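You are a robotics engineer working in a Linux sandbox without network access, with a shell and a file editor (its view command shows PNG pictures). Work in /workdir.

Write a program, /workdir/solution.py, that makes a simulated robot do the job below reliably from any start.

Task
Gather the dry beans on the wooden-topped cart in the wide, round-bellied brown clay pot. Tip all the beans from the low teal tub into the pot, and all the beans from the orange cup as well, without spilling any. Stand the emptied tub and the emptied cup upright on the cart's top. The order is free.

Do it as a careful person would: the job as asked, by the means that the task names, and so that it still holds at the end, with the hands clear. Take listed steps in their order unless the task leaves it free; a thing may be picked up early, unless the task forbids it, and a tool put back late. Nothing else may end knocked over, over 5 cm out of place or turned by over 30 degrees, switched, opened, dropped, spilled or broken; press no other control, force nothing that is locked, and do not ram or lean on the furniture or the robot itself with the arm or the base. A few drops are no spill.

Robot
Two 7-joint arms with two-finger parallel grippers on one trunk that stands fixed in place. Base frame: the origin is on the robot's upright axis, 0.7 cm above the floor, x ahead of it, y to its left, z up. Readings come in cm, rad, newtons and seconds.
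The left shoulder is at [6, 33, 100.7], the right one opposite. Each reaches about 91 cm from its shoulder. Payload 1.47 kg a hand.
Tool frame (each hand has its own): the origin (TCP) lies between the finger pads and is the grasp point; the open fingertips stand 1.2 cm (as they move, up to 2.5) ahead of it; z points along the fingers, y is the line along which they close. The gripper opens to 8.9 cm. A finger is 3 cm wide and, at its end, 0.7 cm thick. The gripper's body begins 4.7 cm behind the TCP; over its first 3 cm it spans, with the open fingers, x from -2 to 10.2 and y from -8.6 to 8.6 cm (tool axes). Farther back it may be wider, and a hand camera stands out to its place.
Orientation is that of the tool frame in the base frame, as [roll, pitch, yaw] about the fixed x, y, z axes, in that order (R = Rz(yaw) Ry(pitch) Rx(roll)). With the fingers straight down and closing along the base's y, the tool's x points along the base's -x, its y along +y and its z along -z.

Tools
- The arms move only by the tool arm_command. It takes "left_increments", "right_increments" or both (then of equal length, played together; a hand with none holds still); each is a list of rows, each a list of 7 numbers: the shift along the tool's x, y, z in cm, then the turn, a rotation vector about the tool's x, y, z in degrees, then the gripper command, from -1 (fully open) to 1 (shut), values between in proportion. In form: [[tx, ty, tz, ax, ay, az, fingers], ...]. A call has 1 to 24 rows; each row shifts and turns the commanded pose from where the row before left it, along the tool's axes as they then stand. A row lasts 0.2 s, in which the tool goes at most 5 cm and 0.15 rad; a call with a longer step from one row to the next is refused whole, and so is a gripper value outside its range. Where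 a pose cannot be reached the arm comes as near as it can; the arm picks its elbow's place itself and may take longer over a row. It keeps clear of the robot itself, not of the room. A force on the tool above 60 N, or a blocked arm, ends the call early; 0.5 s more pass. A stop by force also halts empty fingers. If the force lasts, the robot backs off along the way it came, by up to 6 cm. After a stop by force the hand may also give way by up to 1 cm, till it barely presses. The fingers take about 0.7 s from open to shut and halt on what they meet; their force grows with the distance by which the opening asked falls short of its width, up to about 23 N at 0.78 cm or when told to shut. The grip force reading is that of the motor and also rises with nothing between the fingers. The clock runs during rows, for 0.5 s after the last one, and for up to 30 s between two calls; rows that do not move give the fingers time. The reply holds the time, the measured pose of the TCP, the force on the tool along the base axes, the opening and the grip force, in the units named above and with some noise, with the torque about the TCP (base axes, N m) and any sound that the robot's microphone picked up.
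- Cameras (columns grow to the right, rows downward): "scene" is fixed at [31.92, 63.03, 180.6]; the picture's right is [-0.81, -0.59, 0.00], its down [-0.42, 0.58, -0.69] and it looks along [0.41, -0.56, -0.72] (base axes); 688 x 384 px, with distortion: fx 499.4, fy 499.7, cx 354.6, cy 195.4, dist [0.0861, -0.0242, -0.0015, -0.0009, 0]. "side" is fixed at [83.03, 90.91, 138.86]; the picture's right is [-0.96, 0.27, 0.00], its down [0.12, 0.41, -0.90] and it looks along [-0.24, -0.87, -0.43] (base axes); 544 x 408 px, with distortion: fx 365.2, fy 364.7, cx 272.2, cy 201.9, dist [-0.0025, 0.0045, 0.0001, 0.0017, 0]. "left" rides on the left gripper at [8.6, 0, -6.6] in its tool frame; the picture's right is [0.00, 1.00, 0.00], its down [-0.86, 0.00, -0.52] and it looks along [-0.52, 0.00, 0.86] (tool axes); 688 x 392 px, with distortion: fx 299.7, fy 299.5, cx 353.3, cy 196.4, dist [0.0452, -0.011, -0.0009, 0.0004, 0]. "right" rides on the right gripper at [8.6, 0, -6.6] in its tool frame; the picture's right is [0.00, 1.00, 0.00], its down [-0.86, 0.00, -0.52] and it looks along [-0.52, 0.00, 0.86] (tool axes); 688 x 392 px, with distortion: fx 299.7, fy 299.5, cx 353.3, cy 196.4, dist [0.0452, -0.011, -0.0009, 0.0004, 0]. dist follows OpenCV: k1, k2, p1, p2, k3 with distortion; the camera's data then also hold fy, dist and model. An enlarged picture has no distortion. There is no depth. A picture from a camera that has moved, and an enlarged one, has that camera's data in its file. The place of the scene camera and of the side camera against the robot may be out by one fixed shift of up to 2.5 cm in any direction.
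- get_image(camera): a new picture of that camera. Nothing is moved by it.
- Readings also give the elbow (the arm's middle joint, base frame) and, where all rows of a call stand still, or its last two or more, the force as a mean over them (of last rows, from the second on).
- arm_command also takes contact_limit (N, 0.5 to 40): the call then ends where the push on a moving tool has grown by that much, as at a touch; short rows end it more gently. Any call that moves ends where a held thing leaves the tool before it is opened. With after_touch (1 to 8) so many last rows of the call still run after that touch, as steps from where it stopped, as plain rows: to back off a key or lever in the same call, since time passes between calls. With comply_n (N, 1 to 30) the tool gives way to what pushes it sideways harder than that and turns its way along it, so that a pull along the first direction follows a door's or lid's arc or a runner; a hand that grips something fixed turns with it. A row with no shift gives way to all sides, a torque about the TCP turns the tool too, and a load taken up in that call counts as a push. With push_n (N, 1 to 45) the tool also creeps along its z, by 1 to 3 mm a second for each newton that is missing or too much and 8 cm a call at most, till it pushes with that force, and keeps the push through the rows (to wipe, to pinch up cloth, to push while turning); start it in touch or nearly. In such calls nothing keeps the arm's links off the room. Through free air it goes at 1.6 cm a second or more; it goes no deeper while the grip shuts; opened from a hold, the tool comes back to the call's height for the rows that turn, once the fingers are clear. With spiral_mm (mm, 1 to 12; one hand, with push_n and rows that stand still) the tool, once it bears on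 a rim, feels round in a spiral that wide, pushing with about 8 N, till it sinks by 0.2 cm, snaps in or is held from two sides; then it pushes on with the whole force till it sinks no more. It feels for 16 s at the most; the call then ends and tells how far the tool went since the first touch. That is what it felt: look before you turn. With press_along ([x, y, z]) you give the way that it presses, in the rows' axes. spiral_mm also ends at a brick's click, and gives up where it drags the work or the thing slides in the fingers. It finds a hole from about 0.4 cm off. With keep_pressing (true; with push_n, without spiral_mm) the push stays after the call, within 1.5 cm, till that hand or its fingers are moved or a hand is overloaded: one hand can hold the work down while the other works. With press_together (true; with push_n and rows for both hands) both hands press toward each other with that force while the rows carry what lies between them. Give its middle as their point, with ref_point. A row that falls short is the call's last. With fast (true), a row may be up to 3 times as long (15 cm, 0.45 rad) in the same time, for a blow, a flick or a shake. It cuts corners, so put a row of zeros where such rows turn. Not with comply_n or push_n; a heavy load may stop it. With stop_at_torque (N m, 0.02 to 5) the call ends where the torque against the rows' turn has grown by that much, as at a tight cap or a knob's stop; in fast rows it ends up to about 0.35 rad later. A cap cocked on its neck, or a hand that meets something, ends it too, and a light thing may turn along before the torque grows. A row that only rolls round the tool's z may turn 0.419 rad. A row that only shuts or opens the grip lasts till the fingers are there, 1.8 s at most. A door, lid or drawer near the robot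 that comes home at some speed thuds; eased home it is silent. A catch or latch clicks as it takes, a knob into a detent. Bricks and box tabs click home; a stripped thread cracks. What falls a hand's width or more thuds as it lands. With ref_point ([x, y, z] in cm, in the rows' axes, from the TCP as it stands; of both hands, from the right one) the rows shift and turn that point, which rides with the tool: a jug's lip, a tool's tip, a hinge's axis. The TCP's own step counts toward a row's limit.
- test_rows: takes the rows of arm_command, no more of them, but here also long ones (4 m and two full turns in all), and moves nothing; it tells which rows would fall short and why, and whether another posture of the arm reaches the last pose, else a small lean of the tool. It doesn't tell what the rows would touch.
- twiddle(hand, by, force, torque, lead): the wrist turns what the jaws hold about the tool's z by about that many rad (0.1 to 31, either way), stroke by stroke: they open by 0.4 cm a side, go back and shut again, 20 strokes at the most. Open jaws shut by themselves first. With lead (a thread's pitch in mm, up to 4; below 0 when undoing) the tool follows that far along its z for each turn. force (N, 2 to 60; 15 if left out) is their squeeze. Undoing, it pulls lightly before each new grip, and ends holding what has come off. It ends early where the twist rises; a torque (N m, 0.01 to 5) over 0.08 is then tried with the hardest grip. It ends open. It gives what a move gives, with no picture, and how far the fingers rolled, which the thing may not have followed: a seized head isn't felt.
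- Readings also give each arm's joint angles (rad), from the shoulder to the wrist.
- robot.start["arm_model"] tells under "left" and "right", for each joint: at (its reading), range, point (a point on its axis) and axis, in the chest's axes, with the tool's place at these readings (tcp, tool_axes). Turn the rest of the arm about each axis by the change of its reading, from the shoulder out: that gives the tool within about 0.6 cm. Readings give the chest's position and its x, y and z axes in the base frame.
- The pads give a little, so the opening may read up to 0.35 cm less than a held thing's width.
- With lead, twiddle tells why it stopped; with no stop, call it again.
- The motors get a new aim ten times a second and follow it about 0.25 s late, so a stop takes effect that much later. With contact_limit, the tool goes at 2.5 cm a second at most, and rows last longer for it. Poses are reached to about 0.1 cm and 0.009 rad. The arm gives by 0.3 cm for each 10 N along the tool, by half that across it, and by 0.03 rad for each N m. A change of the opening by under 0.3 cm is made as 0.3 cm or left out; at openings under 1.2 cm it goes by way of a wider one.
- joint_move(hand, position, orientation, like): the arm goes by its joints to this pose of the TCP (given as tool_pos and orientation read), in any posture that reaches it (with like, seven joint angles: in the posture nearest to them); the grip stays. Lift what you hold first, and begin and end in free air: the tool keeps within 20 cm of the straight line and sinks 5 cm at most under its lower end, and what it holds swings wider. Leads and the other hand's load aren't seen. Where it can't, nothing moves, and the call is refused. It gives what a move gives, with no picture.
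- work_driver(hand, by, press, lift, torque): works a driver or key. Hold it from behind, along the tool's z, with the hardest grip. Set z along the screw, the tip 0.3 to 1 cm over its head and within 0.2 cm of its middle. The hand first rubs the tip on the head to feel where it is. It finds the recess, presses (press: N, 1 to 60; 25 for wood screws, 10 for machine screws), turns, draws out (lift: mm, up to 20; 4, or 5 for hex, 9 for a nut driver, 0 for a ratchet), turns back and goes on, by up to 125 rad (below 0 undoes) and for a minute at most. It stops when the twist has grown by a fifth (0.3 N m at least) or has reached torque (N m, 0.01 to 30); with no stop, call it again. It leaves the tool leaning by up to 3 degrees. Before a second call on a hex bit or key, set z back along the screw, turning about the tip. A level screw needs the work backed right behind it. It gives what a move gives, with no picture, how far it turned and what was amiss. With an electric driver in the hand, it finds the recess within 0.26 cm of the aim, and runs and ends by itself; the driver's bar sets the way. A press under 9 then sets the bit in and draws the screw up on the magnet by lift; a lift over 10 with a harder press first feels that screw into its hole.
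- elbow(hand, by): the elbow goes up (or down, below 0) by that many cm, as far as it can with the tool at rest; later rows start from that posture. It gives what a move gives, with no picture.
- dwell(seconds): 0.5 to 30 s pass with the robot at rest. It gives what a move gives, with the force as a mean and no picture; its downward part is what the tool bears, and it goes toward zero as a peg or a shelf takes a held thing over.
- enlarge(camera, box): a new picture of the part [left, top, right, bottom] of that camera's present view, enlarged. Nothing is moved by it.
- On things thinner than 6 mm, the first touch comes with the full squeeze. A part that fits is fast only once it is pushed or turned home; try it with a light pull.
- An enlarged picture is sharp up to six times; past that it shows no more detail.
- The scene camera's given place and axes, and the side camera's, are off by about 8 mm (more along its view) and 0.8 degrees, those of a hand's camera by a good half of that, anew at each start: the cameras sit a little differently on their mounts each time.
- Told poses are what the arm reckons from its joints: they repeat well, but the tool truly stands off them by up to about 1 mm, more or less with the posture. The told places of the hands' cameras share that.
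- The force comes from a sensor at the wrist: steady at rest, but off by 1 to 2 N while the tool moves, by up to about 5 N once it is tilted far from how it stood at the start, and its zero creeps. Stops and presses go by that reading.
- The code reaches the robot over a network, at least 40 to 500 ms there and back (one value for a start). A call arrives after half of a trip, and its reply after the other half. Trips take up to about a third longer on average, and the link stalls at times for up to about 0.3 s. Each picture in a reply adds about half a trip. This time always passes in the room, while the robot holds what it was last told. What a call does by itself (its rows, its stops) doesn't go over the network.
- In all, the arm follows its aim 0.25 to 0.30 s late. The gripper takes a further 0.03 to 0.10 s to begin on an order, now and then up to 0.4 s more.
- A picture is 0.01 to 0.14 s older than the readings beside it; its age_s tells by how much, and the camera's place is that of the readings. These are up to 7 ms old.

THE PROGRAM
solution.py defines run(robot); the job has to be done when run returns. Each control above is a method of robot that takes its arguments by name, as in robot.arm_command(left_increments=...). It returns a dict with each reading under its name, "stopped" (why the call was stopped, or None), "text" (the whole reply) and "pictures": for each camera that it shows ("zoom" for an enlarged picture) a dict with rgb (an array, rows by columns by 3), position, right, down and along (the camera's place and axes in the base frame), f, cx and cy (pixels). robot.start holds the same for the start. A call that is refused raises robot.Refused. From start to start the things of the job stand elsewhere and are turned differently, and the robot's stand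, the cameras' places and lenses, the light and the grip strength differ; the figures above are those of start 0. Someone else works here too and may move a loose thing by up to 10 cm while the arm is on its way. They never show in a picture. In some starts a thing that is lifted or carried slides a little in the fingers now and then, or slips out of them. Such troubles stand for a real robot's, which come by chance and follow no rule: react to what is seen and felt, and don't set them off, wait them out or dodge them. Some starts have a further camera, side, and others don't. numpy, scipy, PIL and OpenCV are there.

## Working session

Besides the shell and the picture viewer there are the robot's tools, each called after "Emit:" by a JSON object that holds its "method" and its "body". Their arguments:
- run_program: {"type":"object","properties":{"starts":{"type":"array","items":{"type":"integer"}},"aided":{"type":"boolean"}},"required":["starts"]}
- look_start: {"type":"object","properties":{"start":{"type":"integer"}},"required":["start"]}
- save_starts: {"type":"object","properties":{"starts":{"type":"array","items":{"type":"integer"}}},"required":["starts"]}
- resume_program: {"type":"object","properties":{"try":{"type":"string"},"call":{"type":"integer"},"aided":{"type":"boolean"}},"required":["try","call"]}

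Start 0 reads:
time: 0.0
left_tool_pos: [35.55, 16.39, 123.11]
left_orientation: [-3.141, 0.0, -3.142]
left_force: [0.0, 0.0, 0.0]
left_ft_torque: [0.0, 0.0, 0.0]
left_grip_width: 8.88
left_finger_force: 0.2
left_joint angles: [0.75, -0.321, -0.169, 1.583, -0.056, 1.876, -2.569]
left_elbow: [3.39, 36.6, 130.1]
right_tool_pos: [33.32, -20.56, 127.04]
right_orientation: [3.141, 0.0, -3.142]
right_force: [0.0, 0.0, 0.0]
right_ft_torque: [0.0, 0.0, 0.0]
right_grip_width: 8.88
right_finger_force: 0.0
right_joint angles: [1.304, -0.445, -0.511, 1.47, -0.241, 2.054, -2.421]
right_elbow: [6.17, -41.9, 129.09]
chest position: [0.0, -0.0, 100.71]
chest axes: [[1.0, -0.0001, 0.0], [0.0001, 1.0, 0.0], [0.0, 0.0, 1.0]]
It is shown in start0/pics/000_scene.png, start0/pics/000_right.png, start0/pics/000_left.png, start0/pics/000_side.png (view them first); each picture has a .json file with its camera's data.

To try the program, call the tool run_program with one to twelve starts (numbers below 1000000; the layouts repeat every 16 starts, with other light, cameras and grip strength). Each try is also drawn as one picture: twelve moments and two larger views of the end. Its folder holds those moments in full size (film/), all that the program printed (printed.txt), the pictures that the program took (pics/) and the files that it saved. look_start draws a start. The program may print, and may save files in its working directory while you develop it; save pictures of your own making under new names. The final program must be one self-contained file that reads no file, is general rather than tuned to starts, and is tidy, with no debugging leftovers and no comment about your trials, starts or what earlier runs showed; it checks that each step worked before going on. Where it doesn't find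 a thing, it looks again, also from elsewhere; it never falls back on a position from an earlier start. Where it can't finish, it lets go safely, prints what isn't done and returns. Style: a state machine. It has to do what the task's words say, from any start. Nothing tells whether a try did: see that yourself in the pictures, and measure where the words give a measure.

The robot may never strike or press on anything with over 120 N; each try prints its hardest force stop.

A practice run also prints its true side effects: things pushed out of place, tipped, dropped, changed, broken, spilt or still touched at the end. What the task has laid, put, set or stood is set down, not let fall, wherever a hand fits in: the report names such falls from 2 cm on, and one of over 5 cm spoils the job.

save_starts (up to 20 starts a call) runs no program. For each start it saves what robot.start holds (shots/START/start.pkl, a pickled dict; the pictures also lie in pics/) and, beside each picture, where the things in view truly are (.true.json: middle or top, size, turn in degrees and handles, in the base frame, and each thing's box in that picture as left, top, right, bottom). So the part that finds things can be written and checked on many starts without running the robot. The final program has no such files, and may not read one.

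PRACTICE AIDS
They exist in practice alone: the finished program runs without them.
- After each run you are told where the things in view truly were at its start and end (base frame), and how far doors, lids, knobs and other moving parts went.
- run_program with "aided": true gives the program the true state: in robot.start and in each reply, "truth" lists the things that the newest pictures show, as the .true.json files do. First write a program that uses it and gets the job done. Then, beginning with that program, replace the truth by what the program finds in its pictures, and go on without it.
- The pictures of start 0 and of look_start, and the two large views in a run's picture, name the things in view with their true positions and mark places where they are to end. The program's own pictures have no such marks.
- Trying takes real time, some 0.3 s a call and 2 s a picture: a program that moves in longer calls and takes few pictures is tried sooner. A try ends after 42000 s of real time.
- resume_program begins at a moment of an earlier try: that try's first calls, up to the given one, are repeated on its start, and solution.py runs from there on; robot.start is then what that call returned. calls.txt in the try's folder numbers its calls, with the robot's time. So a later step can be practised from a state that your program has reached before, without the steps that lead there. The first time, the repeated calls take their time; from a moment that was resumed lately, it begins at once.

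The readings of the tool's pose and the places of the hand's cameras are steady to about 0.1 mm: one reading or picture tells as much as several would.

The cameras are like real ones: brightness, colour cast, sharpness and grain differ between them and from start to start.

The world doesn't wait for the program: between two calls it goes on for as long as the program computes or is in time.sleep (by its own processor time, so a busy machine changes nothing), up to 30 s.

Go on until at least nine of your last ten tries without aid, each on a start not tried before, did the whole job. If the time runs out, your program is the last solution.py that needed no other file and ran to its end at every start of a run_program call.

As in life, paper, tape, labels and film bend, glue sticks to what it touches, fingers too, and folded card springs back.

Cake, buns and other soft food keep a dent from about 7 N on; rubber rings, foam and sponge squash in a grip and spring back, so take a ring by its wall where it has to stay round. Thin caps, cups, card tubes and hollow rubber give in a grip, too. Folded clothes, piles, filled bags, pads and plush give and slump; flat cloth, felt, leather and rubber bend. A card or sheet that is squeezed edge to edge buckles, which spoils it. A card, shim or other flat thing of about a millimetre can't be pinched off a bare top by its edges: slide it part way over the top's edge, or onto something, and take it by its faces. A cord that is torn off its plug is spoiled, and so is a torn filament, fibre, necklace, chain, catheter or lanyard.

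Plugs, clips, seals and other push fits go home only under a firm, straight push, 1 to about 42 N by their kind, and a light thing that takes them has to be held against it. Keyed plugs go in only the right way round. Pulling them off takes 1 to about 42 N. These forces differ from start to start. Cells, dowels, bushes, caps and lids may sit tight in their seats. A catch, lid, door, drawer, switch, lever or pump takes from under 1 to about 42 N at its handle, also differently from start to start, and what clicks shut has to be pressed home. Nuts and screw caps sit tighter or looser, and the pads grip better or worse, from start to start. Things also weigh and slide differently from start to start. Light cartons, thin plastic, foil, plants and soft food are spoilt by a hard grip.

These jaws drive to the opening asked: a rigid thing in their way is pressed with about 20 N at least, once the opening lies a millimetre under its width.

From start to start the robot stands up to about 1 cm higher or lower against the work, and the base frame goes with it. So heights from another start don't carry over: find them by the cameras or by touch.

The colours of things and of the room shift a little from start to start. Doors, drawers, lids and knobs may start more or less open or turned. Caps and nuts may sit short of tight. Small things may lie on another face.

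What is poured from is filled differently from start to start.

```bash
cd /workdir; ls -laR . | head -50; cat start0/pics/*.json; nproc; python3 -V
```

```text
.:
total 16
drwxr-xr-x  4 agent agent 4096 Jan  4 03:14 .
drwxr-xr-x 22 root  root  4096 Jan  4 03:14 ..
drwxr-xr-x  2 agent agent 4096 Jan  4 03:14 pics
drwxr-xr-x  3 agent agent 4096 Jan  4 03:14 start0

./pics:
total 8
drwxr-xr-x 2 agent agent 4096 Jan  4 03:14 .
drwxr-xr-x 4 agent agent 4096 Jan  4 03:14 ..

./start0:
total 12
drwxr-xr-x 3 agent agent 4096 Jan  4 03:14 .
drwxr-xr-x 4 agent agent 4096 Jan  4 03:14 ..
drwxr-xr-x 2 agent agent 4096 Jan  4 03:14 pics

./start0/pics:
total 1388
drwxr-xr-x 2 agent agent   4096 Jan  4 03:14 .
drwxr-xr-x 3 agent agent   4096 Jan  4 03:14 ..
-rw-r--r-- 1 agent agent    268 Jan  1  1970 000_left.json
-rw-r--r-- 1 agent agent 337778 Jan  1  1970 000_left.png
-rw-r--r-- 1 agent agent    269 Jan  1  1970 000_right.json
-rw-r--r-- 1 agent agent 390007 Jan  1  1970 000_right.png
-rw-r--r-- 1 agent agent    276 Jan  1  1970 000_scene.json
-rw-r--r-- 1 agent agent 356539 Jan  1  1970 000_scene.png
-rw-r--r-- 1 agent agent    273 Jan  1  1970 000_side.json
-rw-r--r-- 1 agent agent 302185 Jan  1  1970 000_side.png
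{"position": [26.92, 16.44, 129.82], "right": [0.0, 1.0, 0.0001], "down": [0.8558, -0.0001, 0.5175], "along": [0.5175, 0.0001, -0.8558], "f": 299.7, "cx": 353.3, "cy": 196.4, "fy": 299.5, "dist": [0.0452, -0.011, -0.0009, 0.0004, 0], "model": "radial", "age_s": 0.048}{"position": [24.7, -20.57, 133.74], "right": [-0.0004, 1.0, 0.0001], "down": [0.8553, 0.0003, 0.518], "along": [0.518, 0.0003, -0.8553], "f": 299.7, "cx": 353.3, "cy": 196.4, "fy": 299.5, "dist": [0.0452, -0.011, -0.0009, 0.0004, 0], "model": "radial", "age_s": 0.037}{"position": [31.92, 63.03, 180.6], "right": [-0.8086, -0.5883, 0.0], "down": [-0.4231, 0.5815, -0.6948], "along": [0.4088, -0.5618, -0.7192], "f": 499.4, "cx": 354.6, "cy": 195.4, "fy": 499.7, "dist": [0.0861, -0.0242, -0.0015, -0.0009, 0], "model": "radial", "age_s": 0.038}{"position": [83.03, 90.91, 138.86], "right": [-0.9634, 0.2681, 0.0], "down": [0.1155, 0.415, -0.9025], "along": [-0.2419, -0.8694, -0.4307], "f": 365.2, "cx": 272.2, "cy": 201.9, "fy": 364.7, "dist": [-0.0025, 0.0045, 0.0001, 0.0017, 0], "model": "radial", "age_s": 0.029}2
Python 3.13.15
```

View /workdir/start0/pics/000_scene.png

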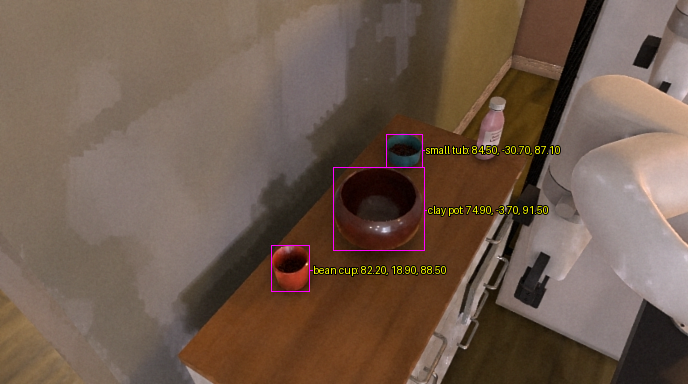

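View /workdir/start0/pics/000_side.png

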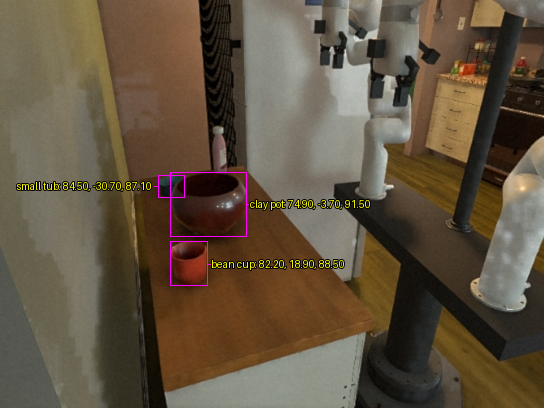

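View /workdir/start0/pics/000_left.png

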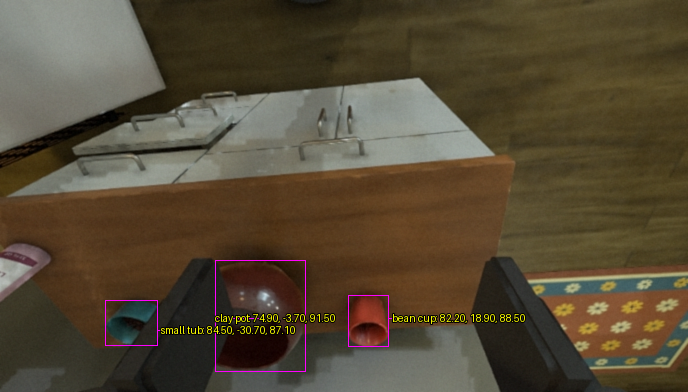

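View /workdir/start0/pics/000_right.png

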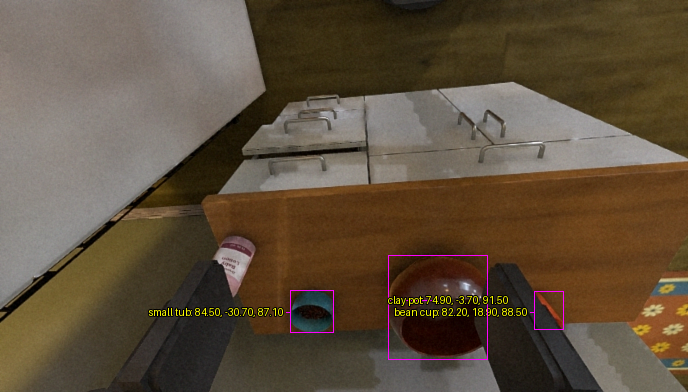

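Emit:
{"method": "save_starts", "body": {"starts": [0,1,2,3,4,5,6,7,8,9,10,11,12,13,14,15]}}

```text
shots/0: start.pkl, pics/000_scene.true.json, pics/000_right.true.json, pics/000_left.true.json, pics/000_side.true.json
shots/1: start.pkl, pics/000_scene.true.json, pics/000_right.true.json, pics/000_left.true.json, pics/000_side.true.json
shots/2: start.pkl, pics/000_scene.true.json, pics/000_right.true.json, pics/000_left.true.json, pics/000_side.true.json
shots/3: start.pkl, pics/000_scene.true.json, pics/000_right.true.json, pics/000_left.true.json, pics/000_side.true.json
shots/4: start.pkl, pics/000_scene.true.json, pics/000_right.true.json, pics/000_left.true.json, pics/000_side.true.json
shots/5: start.pkl, pics/000_scene.true.json, pics/000_right.true.json, pics/000_left.true.json, pics/000_side.true.json
shots/6: start.pkl, pics/000_scene.true.json, pics/000_right.true.json, pics/000_left.true.json, pics/000_side.true.json
shots/7: start.pkl, pics/000_scene.true.json, pics/000_right.true.json, pics/000_left.true.json, pics/000_side.true.json
shots/8: start.pkl, pics/000_scene.true.json, pics/000_right.true.json, pics/000_left.true.json, pics/000_side.true.json
shots/9: start.pkl, pics/000_scene.true.json, pics/000_right.true.json, pics/000_left.true.json, pics/000_side.true.json
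shots/10: start.pkl, pics/000_scene.true.json, pics/000_right.true.json, pics/000_left.true.json, pics/000_side.true.json
shots/11: start.pkl, pics/000_scene.true.json, pics/000_right.true.json, pics/000_left.true.json, pics/000_side.true.json
shots/12: start.pkl, pics/000_scene.true.json, pics/000_right.true.json, pics/000_left.true.json, pics/000_side.true.json
shots/13: start.pkl, pics/000_scene.true.json, pics/000_right.true.json, pics/000_left.true.json, pics/000_side.true.json
shots/14: start.pkl, pics/000_scene.true.json, pics/000_right.true.json, pics/000_left.true.json, pics/000_side.true.json
shots/15: start.pkl, pics/000_scene.true.json, pics/000_right.true.json, pics/000_left.true.json, pics/000_side.true.json
```

```bash
cd /workdir; ls shots/0 shots/0/pics; cat shots/0/pics/000_scene.true.json; echo; python3 -c "
import pickle
s=pickle.load(open('shots/0/start.pkl','rb'))
for k,v in s.items():
    if k=='pictures':
        for c,p in v.items(): print(c,{a:(b if a!='rgb' else b.shape) for a,b in p.items()})
    else: print(k,repr(v))
"
```

```text
shots/0:
pics
start.pkl

shots/0/pics:
000_left.json
000_left.png
000_left.true.json
000_right.json
000_right.png
000_right.true.json
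000_scene.json
000_scene.png
000_scene.true.json
000_side.json
000_side.png
000_side.true.json
{"time_s": 0.0, "things": [{"name": "bean cup", "centre": [82.2, 18.9, 88.5], "size": [8.0, 7.8, 7.0], "yaw": -10.0, "tilt": 0, "foot_top_z": [85.0, 92.1], "box": [271, 245, 309, 291]}, {"name": "clay pot", "centre": [74.9, -3.7, 91.5], "size": [21.0, 20.0, 13.0], "yaw": -167.0, "tilt": 0, "foot_top_z": [85.0, 98.0], "box": [333, 167, 424, 250]}, {"name": "small tub", "centre": [84.5, -30.7, 87.1], "size": [9.8, 9.8, 4.2], "yaw": -176.0, "tilt": 0, "foot_top_z": [85.0, 89.2], "box": [386, 134, 422, 167]}]}
stopped None
text 'time: 0.0\nleft_tool_pos: [35.55, 16.39, 123.11]\nleft_orientation: [-3.141, 0.0, -3.142]\nleft_force: [0.0, 0.0, 0.0]\nleft_ft_torque: [0.0, 0.0, 0.0]\nleft_grip_width: 8.88\nleft_finger_force: 0.2\nleft_joint angles: [0.75, -0.321, -0.169, 1.583, -0.056, 1.876, -2.569]\nleft_elbow: [3.39, 36.6, 130.1]\nright_tool_pos: [33.32, -20.56, 127.04]\nright_orientation: [3.141, 0.0, -3.142]\nright_force: [0.0, 0.0, 0.0]\nright_ft_torque: [0.0, 0.0, 0.0]\nright_grip_width: 8.88\nright_finger_force: 0.0\nright_joint angles: [1.304, -0.445, -0.511, 1.47, -0.241, 2.054, -2.421]\nright_elbow: [6.17, -41.9, 129.09]\nchest position: [0.0, -0.0, 100.71]\nchest axes: [[1.0, -0.0001, 0.0], [0.0001, 1.0, 0.0], [0.0, 0.0, 1.0]]'
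time 0.0
left_tool_pos [35.55, 16.39, 123.11]
left_orientation [-3.141, 0.0, -3.142]
left_force [0.0, 0.0, 0.0]
left_ft_torque [0.0, 0.0, 0.0]
left_grip_width 8.88
left_finger_force 0.2
left_joint angles [0.75, -0.321, -0.169, 1.583, -0.056, 1.876, -2.569]
left_elbow [3.39, 36.6, 130.1]
right_tool_pos [33.32, -20.56, 127.04]
right_orientation [3.141, 0.0, -3.142]
right_force [0.0, 0.0, 0.0]
right_ft_torque [0.0, 0.0, 0.0]
right_grip_width 8.88
right_finger_force 0.0
right_joint angles [1.304, -0.445, -0.511, 1.47, -0.241, 2.054, -2.421]
right_elbow [6.17, -41.9, 129.09]
chest position [0.0, -0.0, 100.71]
chest axes [[1.0, -0.0001, 0.0], [0.0001, 1.0, 0.0], [0.0, 0.0, 1.0]]
scene {'position': array([ 31.92,  63.03, 180.6 ]), 'right': array([-0.8086, -0.5883,  0.    ]), 'down': array([-0.4231,  0.5815, -0.6948]), 'along': array([ 0.4088, -0.5618, -0.7192]), 'f': 499.4, 'cx': 354.6, 'cy': 195.4, 'fy': 499.7, 'dist': array([ 0.0861, -0.0242, -0.0015, -0.0009,  0.    ]), 'model': 'radial', 'age_s': 0.038, 'rgb': (384, 688, 3)}
right {'position': array([ 24.7 , -20.57, 133.74]), 'right': array([-4.e-04,  1.e+00,  1.e-04]), 'down': array([8.553e-01, 3.000e-04, 5.180e-01]), 'along': array([ 5.180e-01,  3.000e-04, -8.553e-01]), 'f': 299.7, 'cx': 353.3, 'cy': 196.4, 'fy': 299.5, 'dist': array([ 0.0452, -0.011 , -0.0009,  0.0004,  0.    ]), 'model': 'radial', 'age_s': 0.037, 'rgb': (392, 688, 3)}
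left {'position': array([ 26.92,  16.44, 129.82]), 'right': array([0.e+00, 1.e+00, 1.e-04]), 'down': array([ 8.558e-01, -1.000e-04,  5.175e-01]), 'along': array([ 5.175e-01,  1.000e-04, -8.558e-01]), 'f': 299.7, 'cx': 353.3, 'cy': 196.4, 'fy': 299.5, 'dist': array([ 0.0452, -0.011 , -0.0009,  0.0004,  0.    ]), 'model': 'radial', 'age_s': 0.048, 'rgb': (392, 688, 3)}
side {'position': array([ 83.03,  90.91, 138.86]), 'right': array([-0.9634,  0.2681,  0.    ]), 'down': array([ 0.1155,  0.415 , -0.9025]), 'along': array([-0.2419, -0.8694, -0.4307]), 'f': 365.2, 'cx': 272.2, 'cy': 201.9, 'fy': 364.7, 'dist': array([-0.0025,  0.0045,  0.0001,  0.0017,  0.    ]), 'model': 'radial', 'age_s': 0.029, 'rgb': (408, 544, 3)}
arm_model {'left': {'at': [0.75102, -0.32097, -0.16947, 1.58232, -0.05603, 1.87571, -2.5686], 'range': [[-3.05433, 3.05433], [-2.02458, 2.05949], [-3.05433, 3.05433], [-0.05236, 3.15905], [-3.05433, 3.05433], [-1.65806, 3.10669], [-3.05433, 3.05433]], 'point': [[6.0, 33.0, 0.0], [6.0, 33.0, 0.0], [-0.76, 39.31, 27.8], [3.44, 36.6, 29.44], [29.17, 20.51, 47.09], [29.17, 20.51, 47.09], [35.56, 16.39, 37.39]], 'axis': [[0.0, 0.0, -1.0], [0.6824, 0.731, 0.0], [0.2306, -0.2153, -0.9489], [0.5556, 0.8298, -0.0532], [-0.8014, 0.5174, -0.3], [0.5423, 0.8402, 0.0001], [0.0001, -0.0002, 1.0]], 'slides': [False, False, False, False, False, False, False], 'tcp': [35.55, 16.39, 22.41], 'tool_axes': [[-1.0, 0.0001, 0.0001], [0.0001, 1.0, 0.0002], [-0.0001, 0.0002, -1.0]]}, 'right': {'at': [1.30394, -0.44541, -0.51208, 1.46869, -0.24086, 2.0546, -2.42095], 'range': [[-3.05433, 3.05433], [-2.02458, 2.05949], [-3.05433, 3.05433], [-0.05236, 3.15905], [-3.05433, 3.05433], [-1.65806, 3.10669], [-3.05433, 3.05433]], 'point': [[6.0, -33.0, 0.0], [6.0, -33.0, 0.0], [2.67, -45.18, 26.44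], [6.24, -41.87, 28.41], [27.6, -25.57, 51.02], [27.6, -25.57, 51.02], [33.32, -20.55, 41.32]], 'axis': [[0.0, 0.0, 1.0], [-0.9646, 0.2636, 0.0], [-0.1136, -0.4156, 0.9024], [-0.7243, 0.6564, 0.2111], [0.6649, 0.5841, 0.4655], [-0.6599, 0.7513, -0.0001], [0.0004, 0.0002, -1.0]], 'slides': [False, False, False, False, False, False, False], 'tcp': [33.32, -20.54, 26.34], 'tool_axes': [[-1.0, -0.0001, -0.0004], [-0.0001, 1.0, 0.0002], [0.0004, 0.0002, -1.0]]}}
```

```bash
cd /workdir; python3 -c "
import pickle,json,glob
import numpy as np
from PIL import Image
for i in range(16):
    s=pickle.load(open(f'shots/{i}/start.pkl','rb'))
    T={}
    for f in glob.glob(f'shots/{i}/pics/*.true.json'):
        for t in json.load(open(f))['things']: T[t['name']]=t
    print(i,list(s['pictures']),s['left_tool_pos'],s['right_tool_pos'],s['chest position'], s['pictures']['scene']['position'], s['left_orientation'], s['right_orientation'])
    for n in sorted(T): t=T[n]; print('   ',n,t['centre'],t['size'],t['yaw'],t['foot_top_z'], {k:v for k,v in t.items() if k not in ('name','centre','size','yaw','foot_top_z','box','tilt')})
for cam in ['scene','left','right','side']:
  for h in range(2):
    M=Image.new('RGB',(688*2,410*4))
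    for j in range(8):
        i=h*8+j
        try: im=Image.open(f'shots/{i}/pics/000_{cam}.png')
        except: continue
        M.paste(im,(688*(j%2),410*(j//2)))
    M.save(f'/workdir/pics/m_{cam}{h}.png')
"
```

```text
0 ['scene', 'right', 'left', 'side'] [35.55, 16.39, 123.11] [33.32, -20.56, 127.04] [0.0, -0.0, 100.71] [ 31.92  63.03 180.6 ] [-3.141, 0.0, -3.142] [3.141, 0.0, -3.142]
    bean cup [82.2, 18.9, 88.5] [8.0, 7.8, 7.0] -10.0 [85.0, 92.1] {}
    clay pot [74.9, -3.7, 91.5] [21.0, 20.0, 13.0] -167.0 [85.0, 98.0] {}
    small tub [84.5, -30.7, 87.1] [9.8, 9.8, 4.2] -176.0 [85.0, 89.2] {}
1 ['scene', 'right', 'left', 'side'] [35.86, 15.68, 123.43] [29.28, -13.01, 127.36] [-0.01, -0.0, 100.71] [122.83 -58.21 182.25] [3.14, 0.0, 3.139] [-3.141, 0.0, -3.141]
    bean cup [45.9, -1.5, 88.9] [8.0, 7.8, 7.0] 111.0 [85.3, 92.4] {}
    clay pot [61.9, 8.8, 91.8] [21.0, 20.0, 13.0] 140.0 [85.3, 98.3] {}
    small tub [74.2, -32.2, 87.5] [9.8, 9.8, 4.2] 5.0 [85.3, 89.6] {}Traceback (most recent call last):
  File "<string>", line 11, in <module>
    for n in sorted(T): t=T[n]; print('   ',n,t['centre'],t['size'],t['yaw'],t['foot_top_z'], {k:v for k,v in t.items() if k not in ('name','centre','size','yaw','foot_top_z','box','tilt')})
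                                              ~^^^^^^^^^^
KeyError: 'centre'
```

```bash
cd /workdir; python3 -c "
import pickle,json,glob
import numpy as np
from PIL import Image
for i in range(16):
    s=pickle.load(open(f'shots/{i}/start.pkl','rb'))
    T={}
    for f in glob.glob(f'shots/{i}/pics/*.true.json'):
        for t in json.load(open(f))['things']: T[t['name']]=t
    print(i,list(s['pictures']),s['left_tool_pos'],s['right_tool_pos'],s['chest position'], s['pictures']['scene']['position'])
    for n in sorted(T): t=T[n]; print('   ',[v for k,v in t.items() if k not in ('box','tilt')])
for cam in ['scene','left','right','side']:
  for h in range(2):
    M=Image.new('RGB',(688*2,410*4))
    for j in range(8):
        i=h*8+j
        try: im=Image.open(f'shots/{i}/pics/000_{cam}.png')
        except: continue
        M.paste(im,(688*(j%2),410*(j//2)))
    M.save(f'/workdir/pics/m_{cam}{h}.png')
"
```

```text
0 ['scene', 'right', 'left', 'side'] [35.55, 16.39, 123.11] [33.32, -20.56, 127.04] [0.0, -0.0, 100.71] [ 31.92  63.03 180.6 ]
    ['bean cup', [82.2, 18.9, 88.5], [8.0, 7.8, 7.0], -10.0, [85.0, 92.1]]
    ['clay pot', [74.9, -3.7, 91.5], [21.0, 20.0, 13.0], -167.0, [85.0, 98.0]]
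    ['small tub', [84.5, -30.7, 87.1], [9.8, 9.8, 4.2], -176.0, [85.0, 89.2]]
1 ['scene', 'right', 'left', 'side'] [35.86, 15.68, 123.43] [29.28, -13.01, 127.36] [-0.01, -0.0, 100.71] [122.83 -58.21 182.25]
    ['bean cup', [45.9, -1.5, 88.9], [8.0, 7.8, 7.0], 111.0, [85.3, 92.4]]
    ['clay pot', [61.9, 8.8, 91.8], [21.0, 20.0, 13.0], 140.0, [85.3, 98.3]]
    ['small tub', [74.2, -32.2, 87.5], [9.8, 9.8, 4.2], 5.0, [85.3, 89.6]]
    ['white cart top', [75.3, -16.3, 85.3], [88.0, 38.0], -43.0]
2 ['scene', 'right', 'left', 'side'] [29.36, 12.8, 131.3] [29.61, -12.28, 129.89] [-0.0, 0.0, 100.7] [ 37.1  -82.59 177.2 ]
    ['bean cup', [40.2, 2.7, 90.2], [8.0, 7.8, 7.0], 121.0, [86.6, 93.7]]
    ['clay pot', [72.8, 2.3, 93.1], [21.0, 20.0, 13.0], -16.0, [86.6, 99.6]]
    ['small tub', [87.3, -17.8, 88.8], [9.8, 9.8, 4.2], 75.0, [86.6, 90.9]]
    ['white cart top', [77.9, -13.4, 86.6], [88.0, 38.0], -40.0]
3 ['scene', 'right', 'left', 'side'] [36.79, 13.51, 123.59] [36.26, -14.81, 123.62] [-0.01, -0.01, 100.7] [ 52.64  58.21 171.66]
    ['bean cup', [55.3, -2.0, 89.0], [8.0, 7.8, 7.0], -52.0, [85.5, 92.5]]
    ['clay pot', [71.9, 7.5, 92.0], [21.0, 20.0, 13.0], 40.0, [85.5, 98.5]]
    ['small tub', [77.1, -17.5, 87.6], [9.8, 9.8, 4.2], -60.0, [85.5, 89.7]]
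    ['white cart top', [76.6, -13.9, 85.5], [88.0, 38.0], -43.0]
4 ['scene', 'right', 'left', 'side'] [46.24, 1.63, 122.79] [22.38, -22.91, 133.78] [-0.01, -0.01, 100.7] [ 10.92 -62.56 186.33]
    ['bean cup', [59.7, 8.9, 88.3], [8.0, 7.8, 7.0], -165.0, [84.7, 91.8]]
    ['clay pot', [65.2, -22.4, 91.2], [21.0, 20.0, 13.0], 151.0, [84.7, 97.7]]
    ['small tub', [74.7, -45.8, 86.9], [9.8, 9.8, 4.2], -51.0, [84.7, 89.0]]
    ['white cart top', [72.8, -24.5, 84.7], [88.0, 38.0], -50.0]
5 ['scene', 'right', 'left', 'side'] [31.35, 6.74, 128.72] [34.12, -19.18, 126.17] [0.02, -0.0, 100.7] [ 75.23  61.93 177.42]
    ['bean cup', [84.1, 16.7, 89.0], [8.0, 7.8, 7.0], -93.0, [85.5, 92.5]]
    ['clay pot', [77.8, -14.3, 92.0], [21.0, 20.0, 13.0], 99.0, [85.5, 98.5]]
    ['small tub', [74.2, -38.6, 87.6], [9.8, 9.8, 4.2], -8.0, [85.5, 89.7]]
    ['white cart top', [70.6, -12.7, 85.5], [88.0, 38.0], -92.0]
6 ['scene', 'right', 'left', 'side'] [31.49, 6.21, 127.81] [29.56, -25.68, 124.02] [0.02, -0.0, 100.71] [ 51.76  47.95 176.5 ]
    ['bean cup', [41.9, -8.0, 89.5], [8.0, 7.8, 7.0], 108.0, [85.9, 93.0]]
    ['clay pot', [67.3, -8.5, 92.4], [21.0, 20.0, 13.0], -51.0, [85.9, 98.9]]
    ['small tub', [58.6, -32.1, 88.1], [9.8, 9.8, 4.2], 102.0, [85.9, 90.2]]
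    ['white cart top', [71.3, -32.3, 85.9], [88.0, 38.0], -50.0]
7 ['scene', 'right', 'left', 'side'] [31.45, 6.14, 128.28] [28.2, -15.14, 130.52] [0.01, -0.02, 100.69] [ 36.17  53.79 194.62]
    ['bean cup', [68.2, 19.1, 89.2], [8.0, 7.8, 7.0], 10.0, [85.7, 92.8]]
    ['clay pot', [79.9, -13.9, 92.2], [21.0, 20.0, 13.0], -97.0, [85.7, 98.7]]
    ['clip magnet', [18.5, -55.7, 141.0], [7.0, 3.2, 1.6], 179.0, [139.4, 142.6]]
    ['round magnet', [11.5, -55.7, 137.5], [3.2, 3.2, 1.2], 179.0, [135.9, 139.1]]
    ['small tub', [88.9, -32.5, 87.8], [9.8, 9.8, 4.2], -179.0, [85.7, 89.9]]
    ['white cart top', [83.0, -3.2, 85.7], [88.0, 38.0], -91.0]
8 ['scene', 'right', 'left', 'side'] [37.2, 12.23, 124.63] [36.01, -15.3, 124.75] [-0.0, -0.01, 100.68] [ 71.87  55.17 184.6 ]
    ['bean cup', [87.8, 27.5, 90.1], [8.0, 7.8, 7.0], -13.0, [86.6, 93.7]]
    ['clay pot', [68.6, 3.2, 93.1], [21.0, 20.0, 13.0], -73.0, [86.6, 99.6]]
    ['small tub', [92.1, -35.0, 88.7], [9.8, 9.8, 4.2], 116.0, [86.6, 90.8]]
    ['white cart top', [76.7, -13.6, 86.6], [88.0, 38.0], -84.0]
9 ['scene', 'right', 'left', 'side'] [31.52, 5.7, 126.52] [29.42, -25.81, 125.36] [0.02, 0.0, 100.7] [ 83.89 -95.83 177.51]
    ['bean cup', [55.8, -21.6, 88.3], [8.0, 7.8, 7.0], 149.0, [84.8, 91.8]]
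    ['clay pot', [75.0, -13.0, 91.3], [21.0, 20.0, 13.0], 161.0, [84.8, 97.8]]
    ['small tub', [80.1, -38.1, 86.9], [9.8, 9.8, 4.2], 103.0, [84.8, 89.0]]
    ['white cart top', [73.2, -26.3, 84.8], [88.0, 38.0], -50.0]
10 ['scene', 'right', 'left', 'side'] [28.18, 52.28, 127.12] [28.58, -14.44, 128.63] [-0.0, 0.01, 100.71] [ 53.81  77.3  182.59]
    ['bean cup', [88.2, 21.8, 90.1], [8.0, 7.8, 7.0], 94.0, [86.6, 93.7]]
    ['card magnet', [16.6, -51.6, 150.9], [15.0, 10.0, 0.2], 174.0, [145.9, 155.9]]
    ['clay pot', [75.5, 0.7, 93.1], [21.0, 20.0, 13.0], -87.0, [86.6, 99.6]]
    ['clip magnet', [9.7, -50.2, 141.9], [7.0, 3.2, 1.6], 174.0, [140.3, 143.5]]
    ['small tub', [76.2, -34.2, 88.7], [9.8, 9.8, 4.2], 5.0, [86.6, 90.9]]
    ['white cart top', [78.3, -3.3, 86.6], [88.0, 38.0], -96.0]
11 ['scene', 'right', 'left', 'side'] [45.91, 5.71, 123.22] [27.81, -15.88, 131.92] [-0.01, 0.0, 100.69] [118.5  -69.29 181.11]
    ['bean cup', [62.3, 6.7, 88.6], [8.0, 7.8, 7.0], -104.0, [85.1, 92.2]]
    ['clay pot', [71.5, -17.6, 91.6], [21.0, 20.0, 13.0], 142.0, [85.1, 98.1]]
    ['small tub', [92.0, -27.5, 87.2], [9.8, 9.8, 4.2], 118.0, [85.1, 89.3]]
12 ['scene', 'right', 'left', 'side'] [29.01, 13.48, 131.78] [37.1, -12.53, 123.55] [-0.0, 0.01, 100.73] [ 91.35 105.94 187.91]
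    ['bean cup', [56.0, 7.2, 89.0], [8.0, 7.8, 7.0], 169.0, [85.4, 92.5]]
    ['clay pot', [75.1, 14.2, 91.9], [21.0, 20.0, 13.0], -16.0, [85.4, 98.4]]
    ['small tub', [65.1, -31.2, 87.6], [9.8, 9.8, 4.2], 173.0, [85.4, 89.7]]
    ['white cart top', [72.0, -3.6, 85.4], [88.0, 38.0], -94.0]
13 ['scene', 'right', 'left', 'side'] [31.85, -3.6, 122.87] [32.34, -40.48, 122.81] [-0.0, 0.0, 100.71] [ 70.72  -1.51 194.11]
    ['bean cup', [61.5, -50.6, 88.3], [8.0, 7.8, 7.0], 92.0, [84.8, 91.8]]
    ['clay pot', [36.1, -56.5, 91.3], [21.0, 20.0, 13.0], -109.0, [84.8, 97.8]]
    ['small tub', [44.3, -81.1, 86.9], [9.8, 9.8, 4.2], -57.0, [84.8, 89.0]]
    ['white cart top', [46.4, -63.6, 84.8], [88.0, 38.0], -84.0]
14 ['scene', 'right', 'left', 'side'] [31.56, 5.87, 122.78] [32.79, -21.56, 122.82] [0.02, 0.01, 100.7] [ 98.62 -72.72 188.69]
    ['bean cup', [35.0, -6.8, 88.2], [8.0, 7.8, 7.0], 105.0, [84.7, 91.8]]
    ['clay pot', [58.0, -2.5, 91.2], [21.0, 20.0, 13.0], -126.0, [84.7, 97.7]]
    ['small tub', [68.5, -28.4, 86.8], [9.8, 9.8, 4.2], -2.0, [84.7, 88.9]]
    ['white cart top', [71.0, -22.5, 84.7], [88.0, 38.0], -46.0]
15 ['scene', 'right', 'left', 'side'] [36.84, 58.53, 123.5] [35.6, -16.34, 125.88] [0.01, -0.0, 100.69] [ 76.46 -57.31 195.9 ]
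    ['bean cup', [80.8, 32.5, 88.9], [8.0, 7.8, 7.0], -120.0, [85.4, 92.4]]
    ['clay pot', [69.5, -6.2, 91.9], [21.0, 20.0, 13.0], 133.0, [85.4, 98.4]]
    ['small tub', [80.4, -37.5, 87.5], [9.8, 9.8, 4.2], -86.0, [85.4, 89.6]]
```

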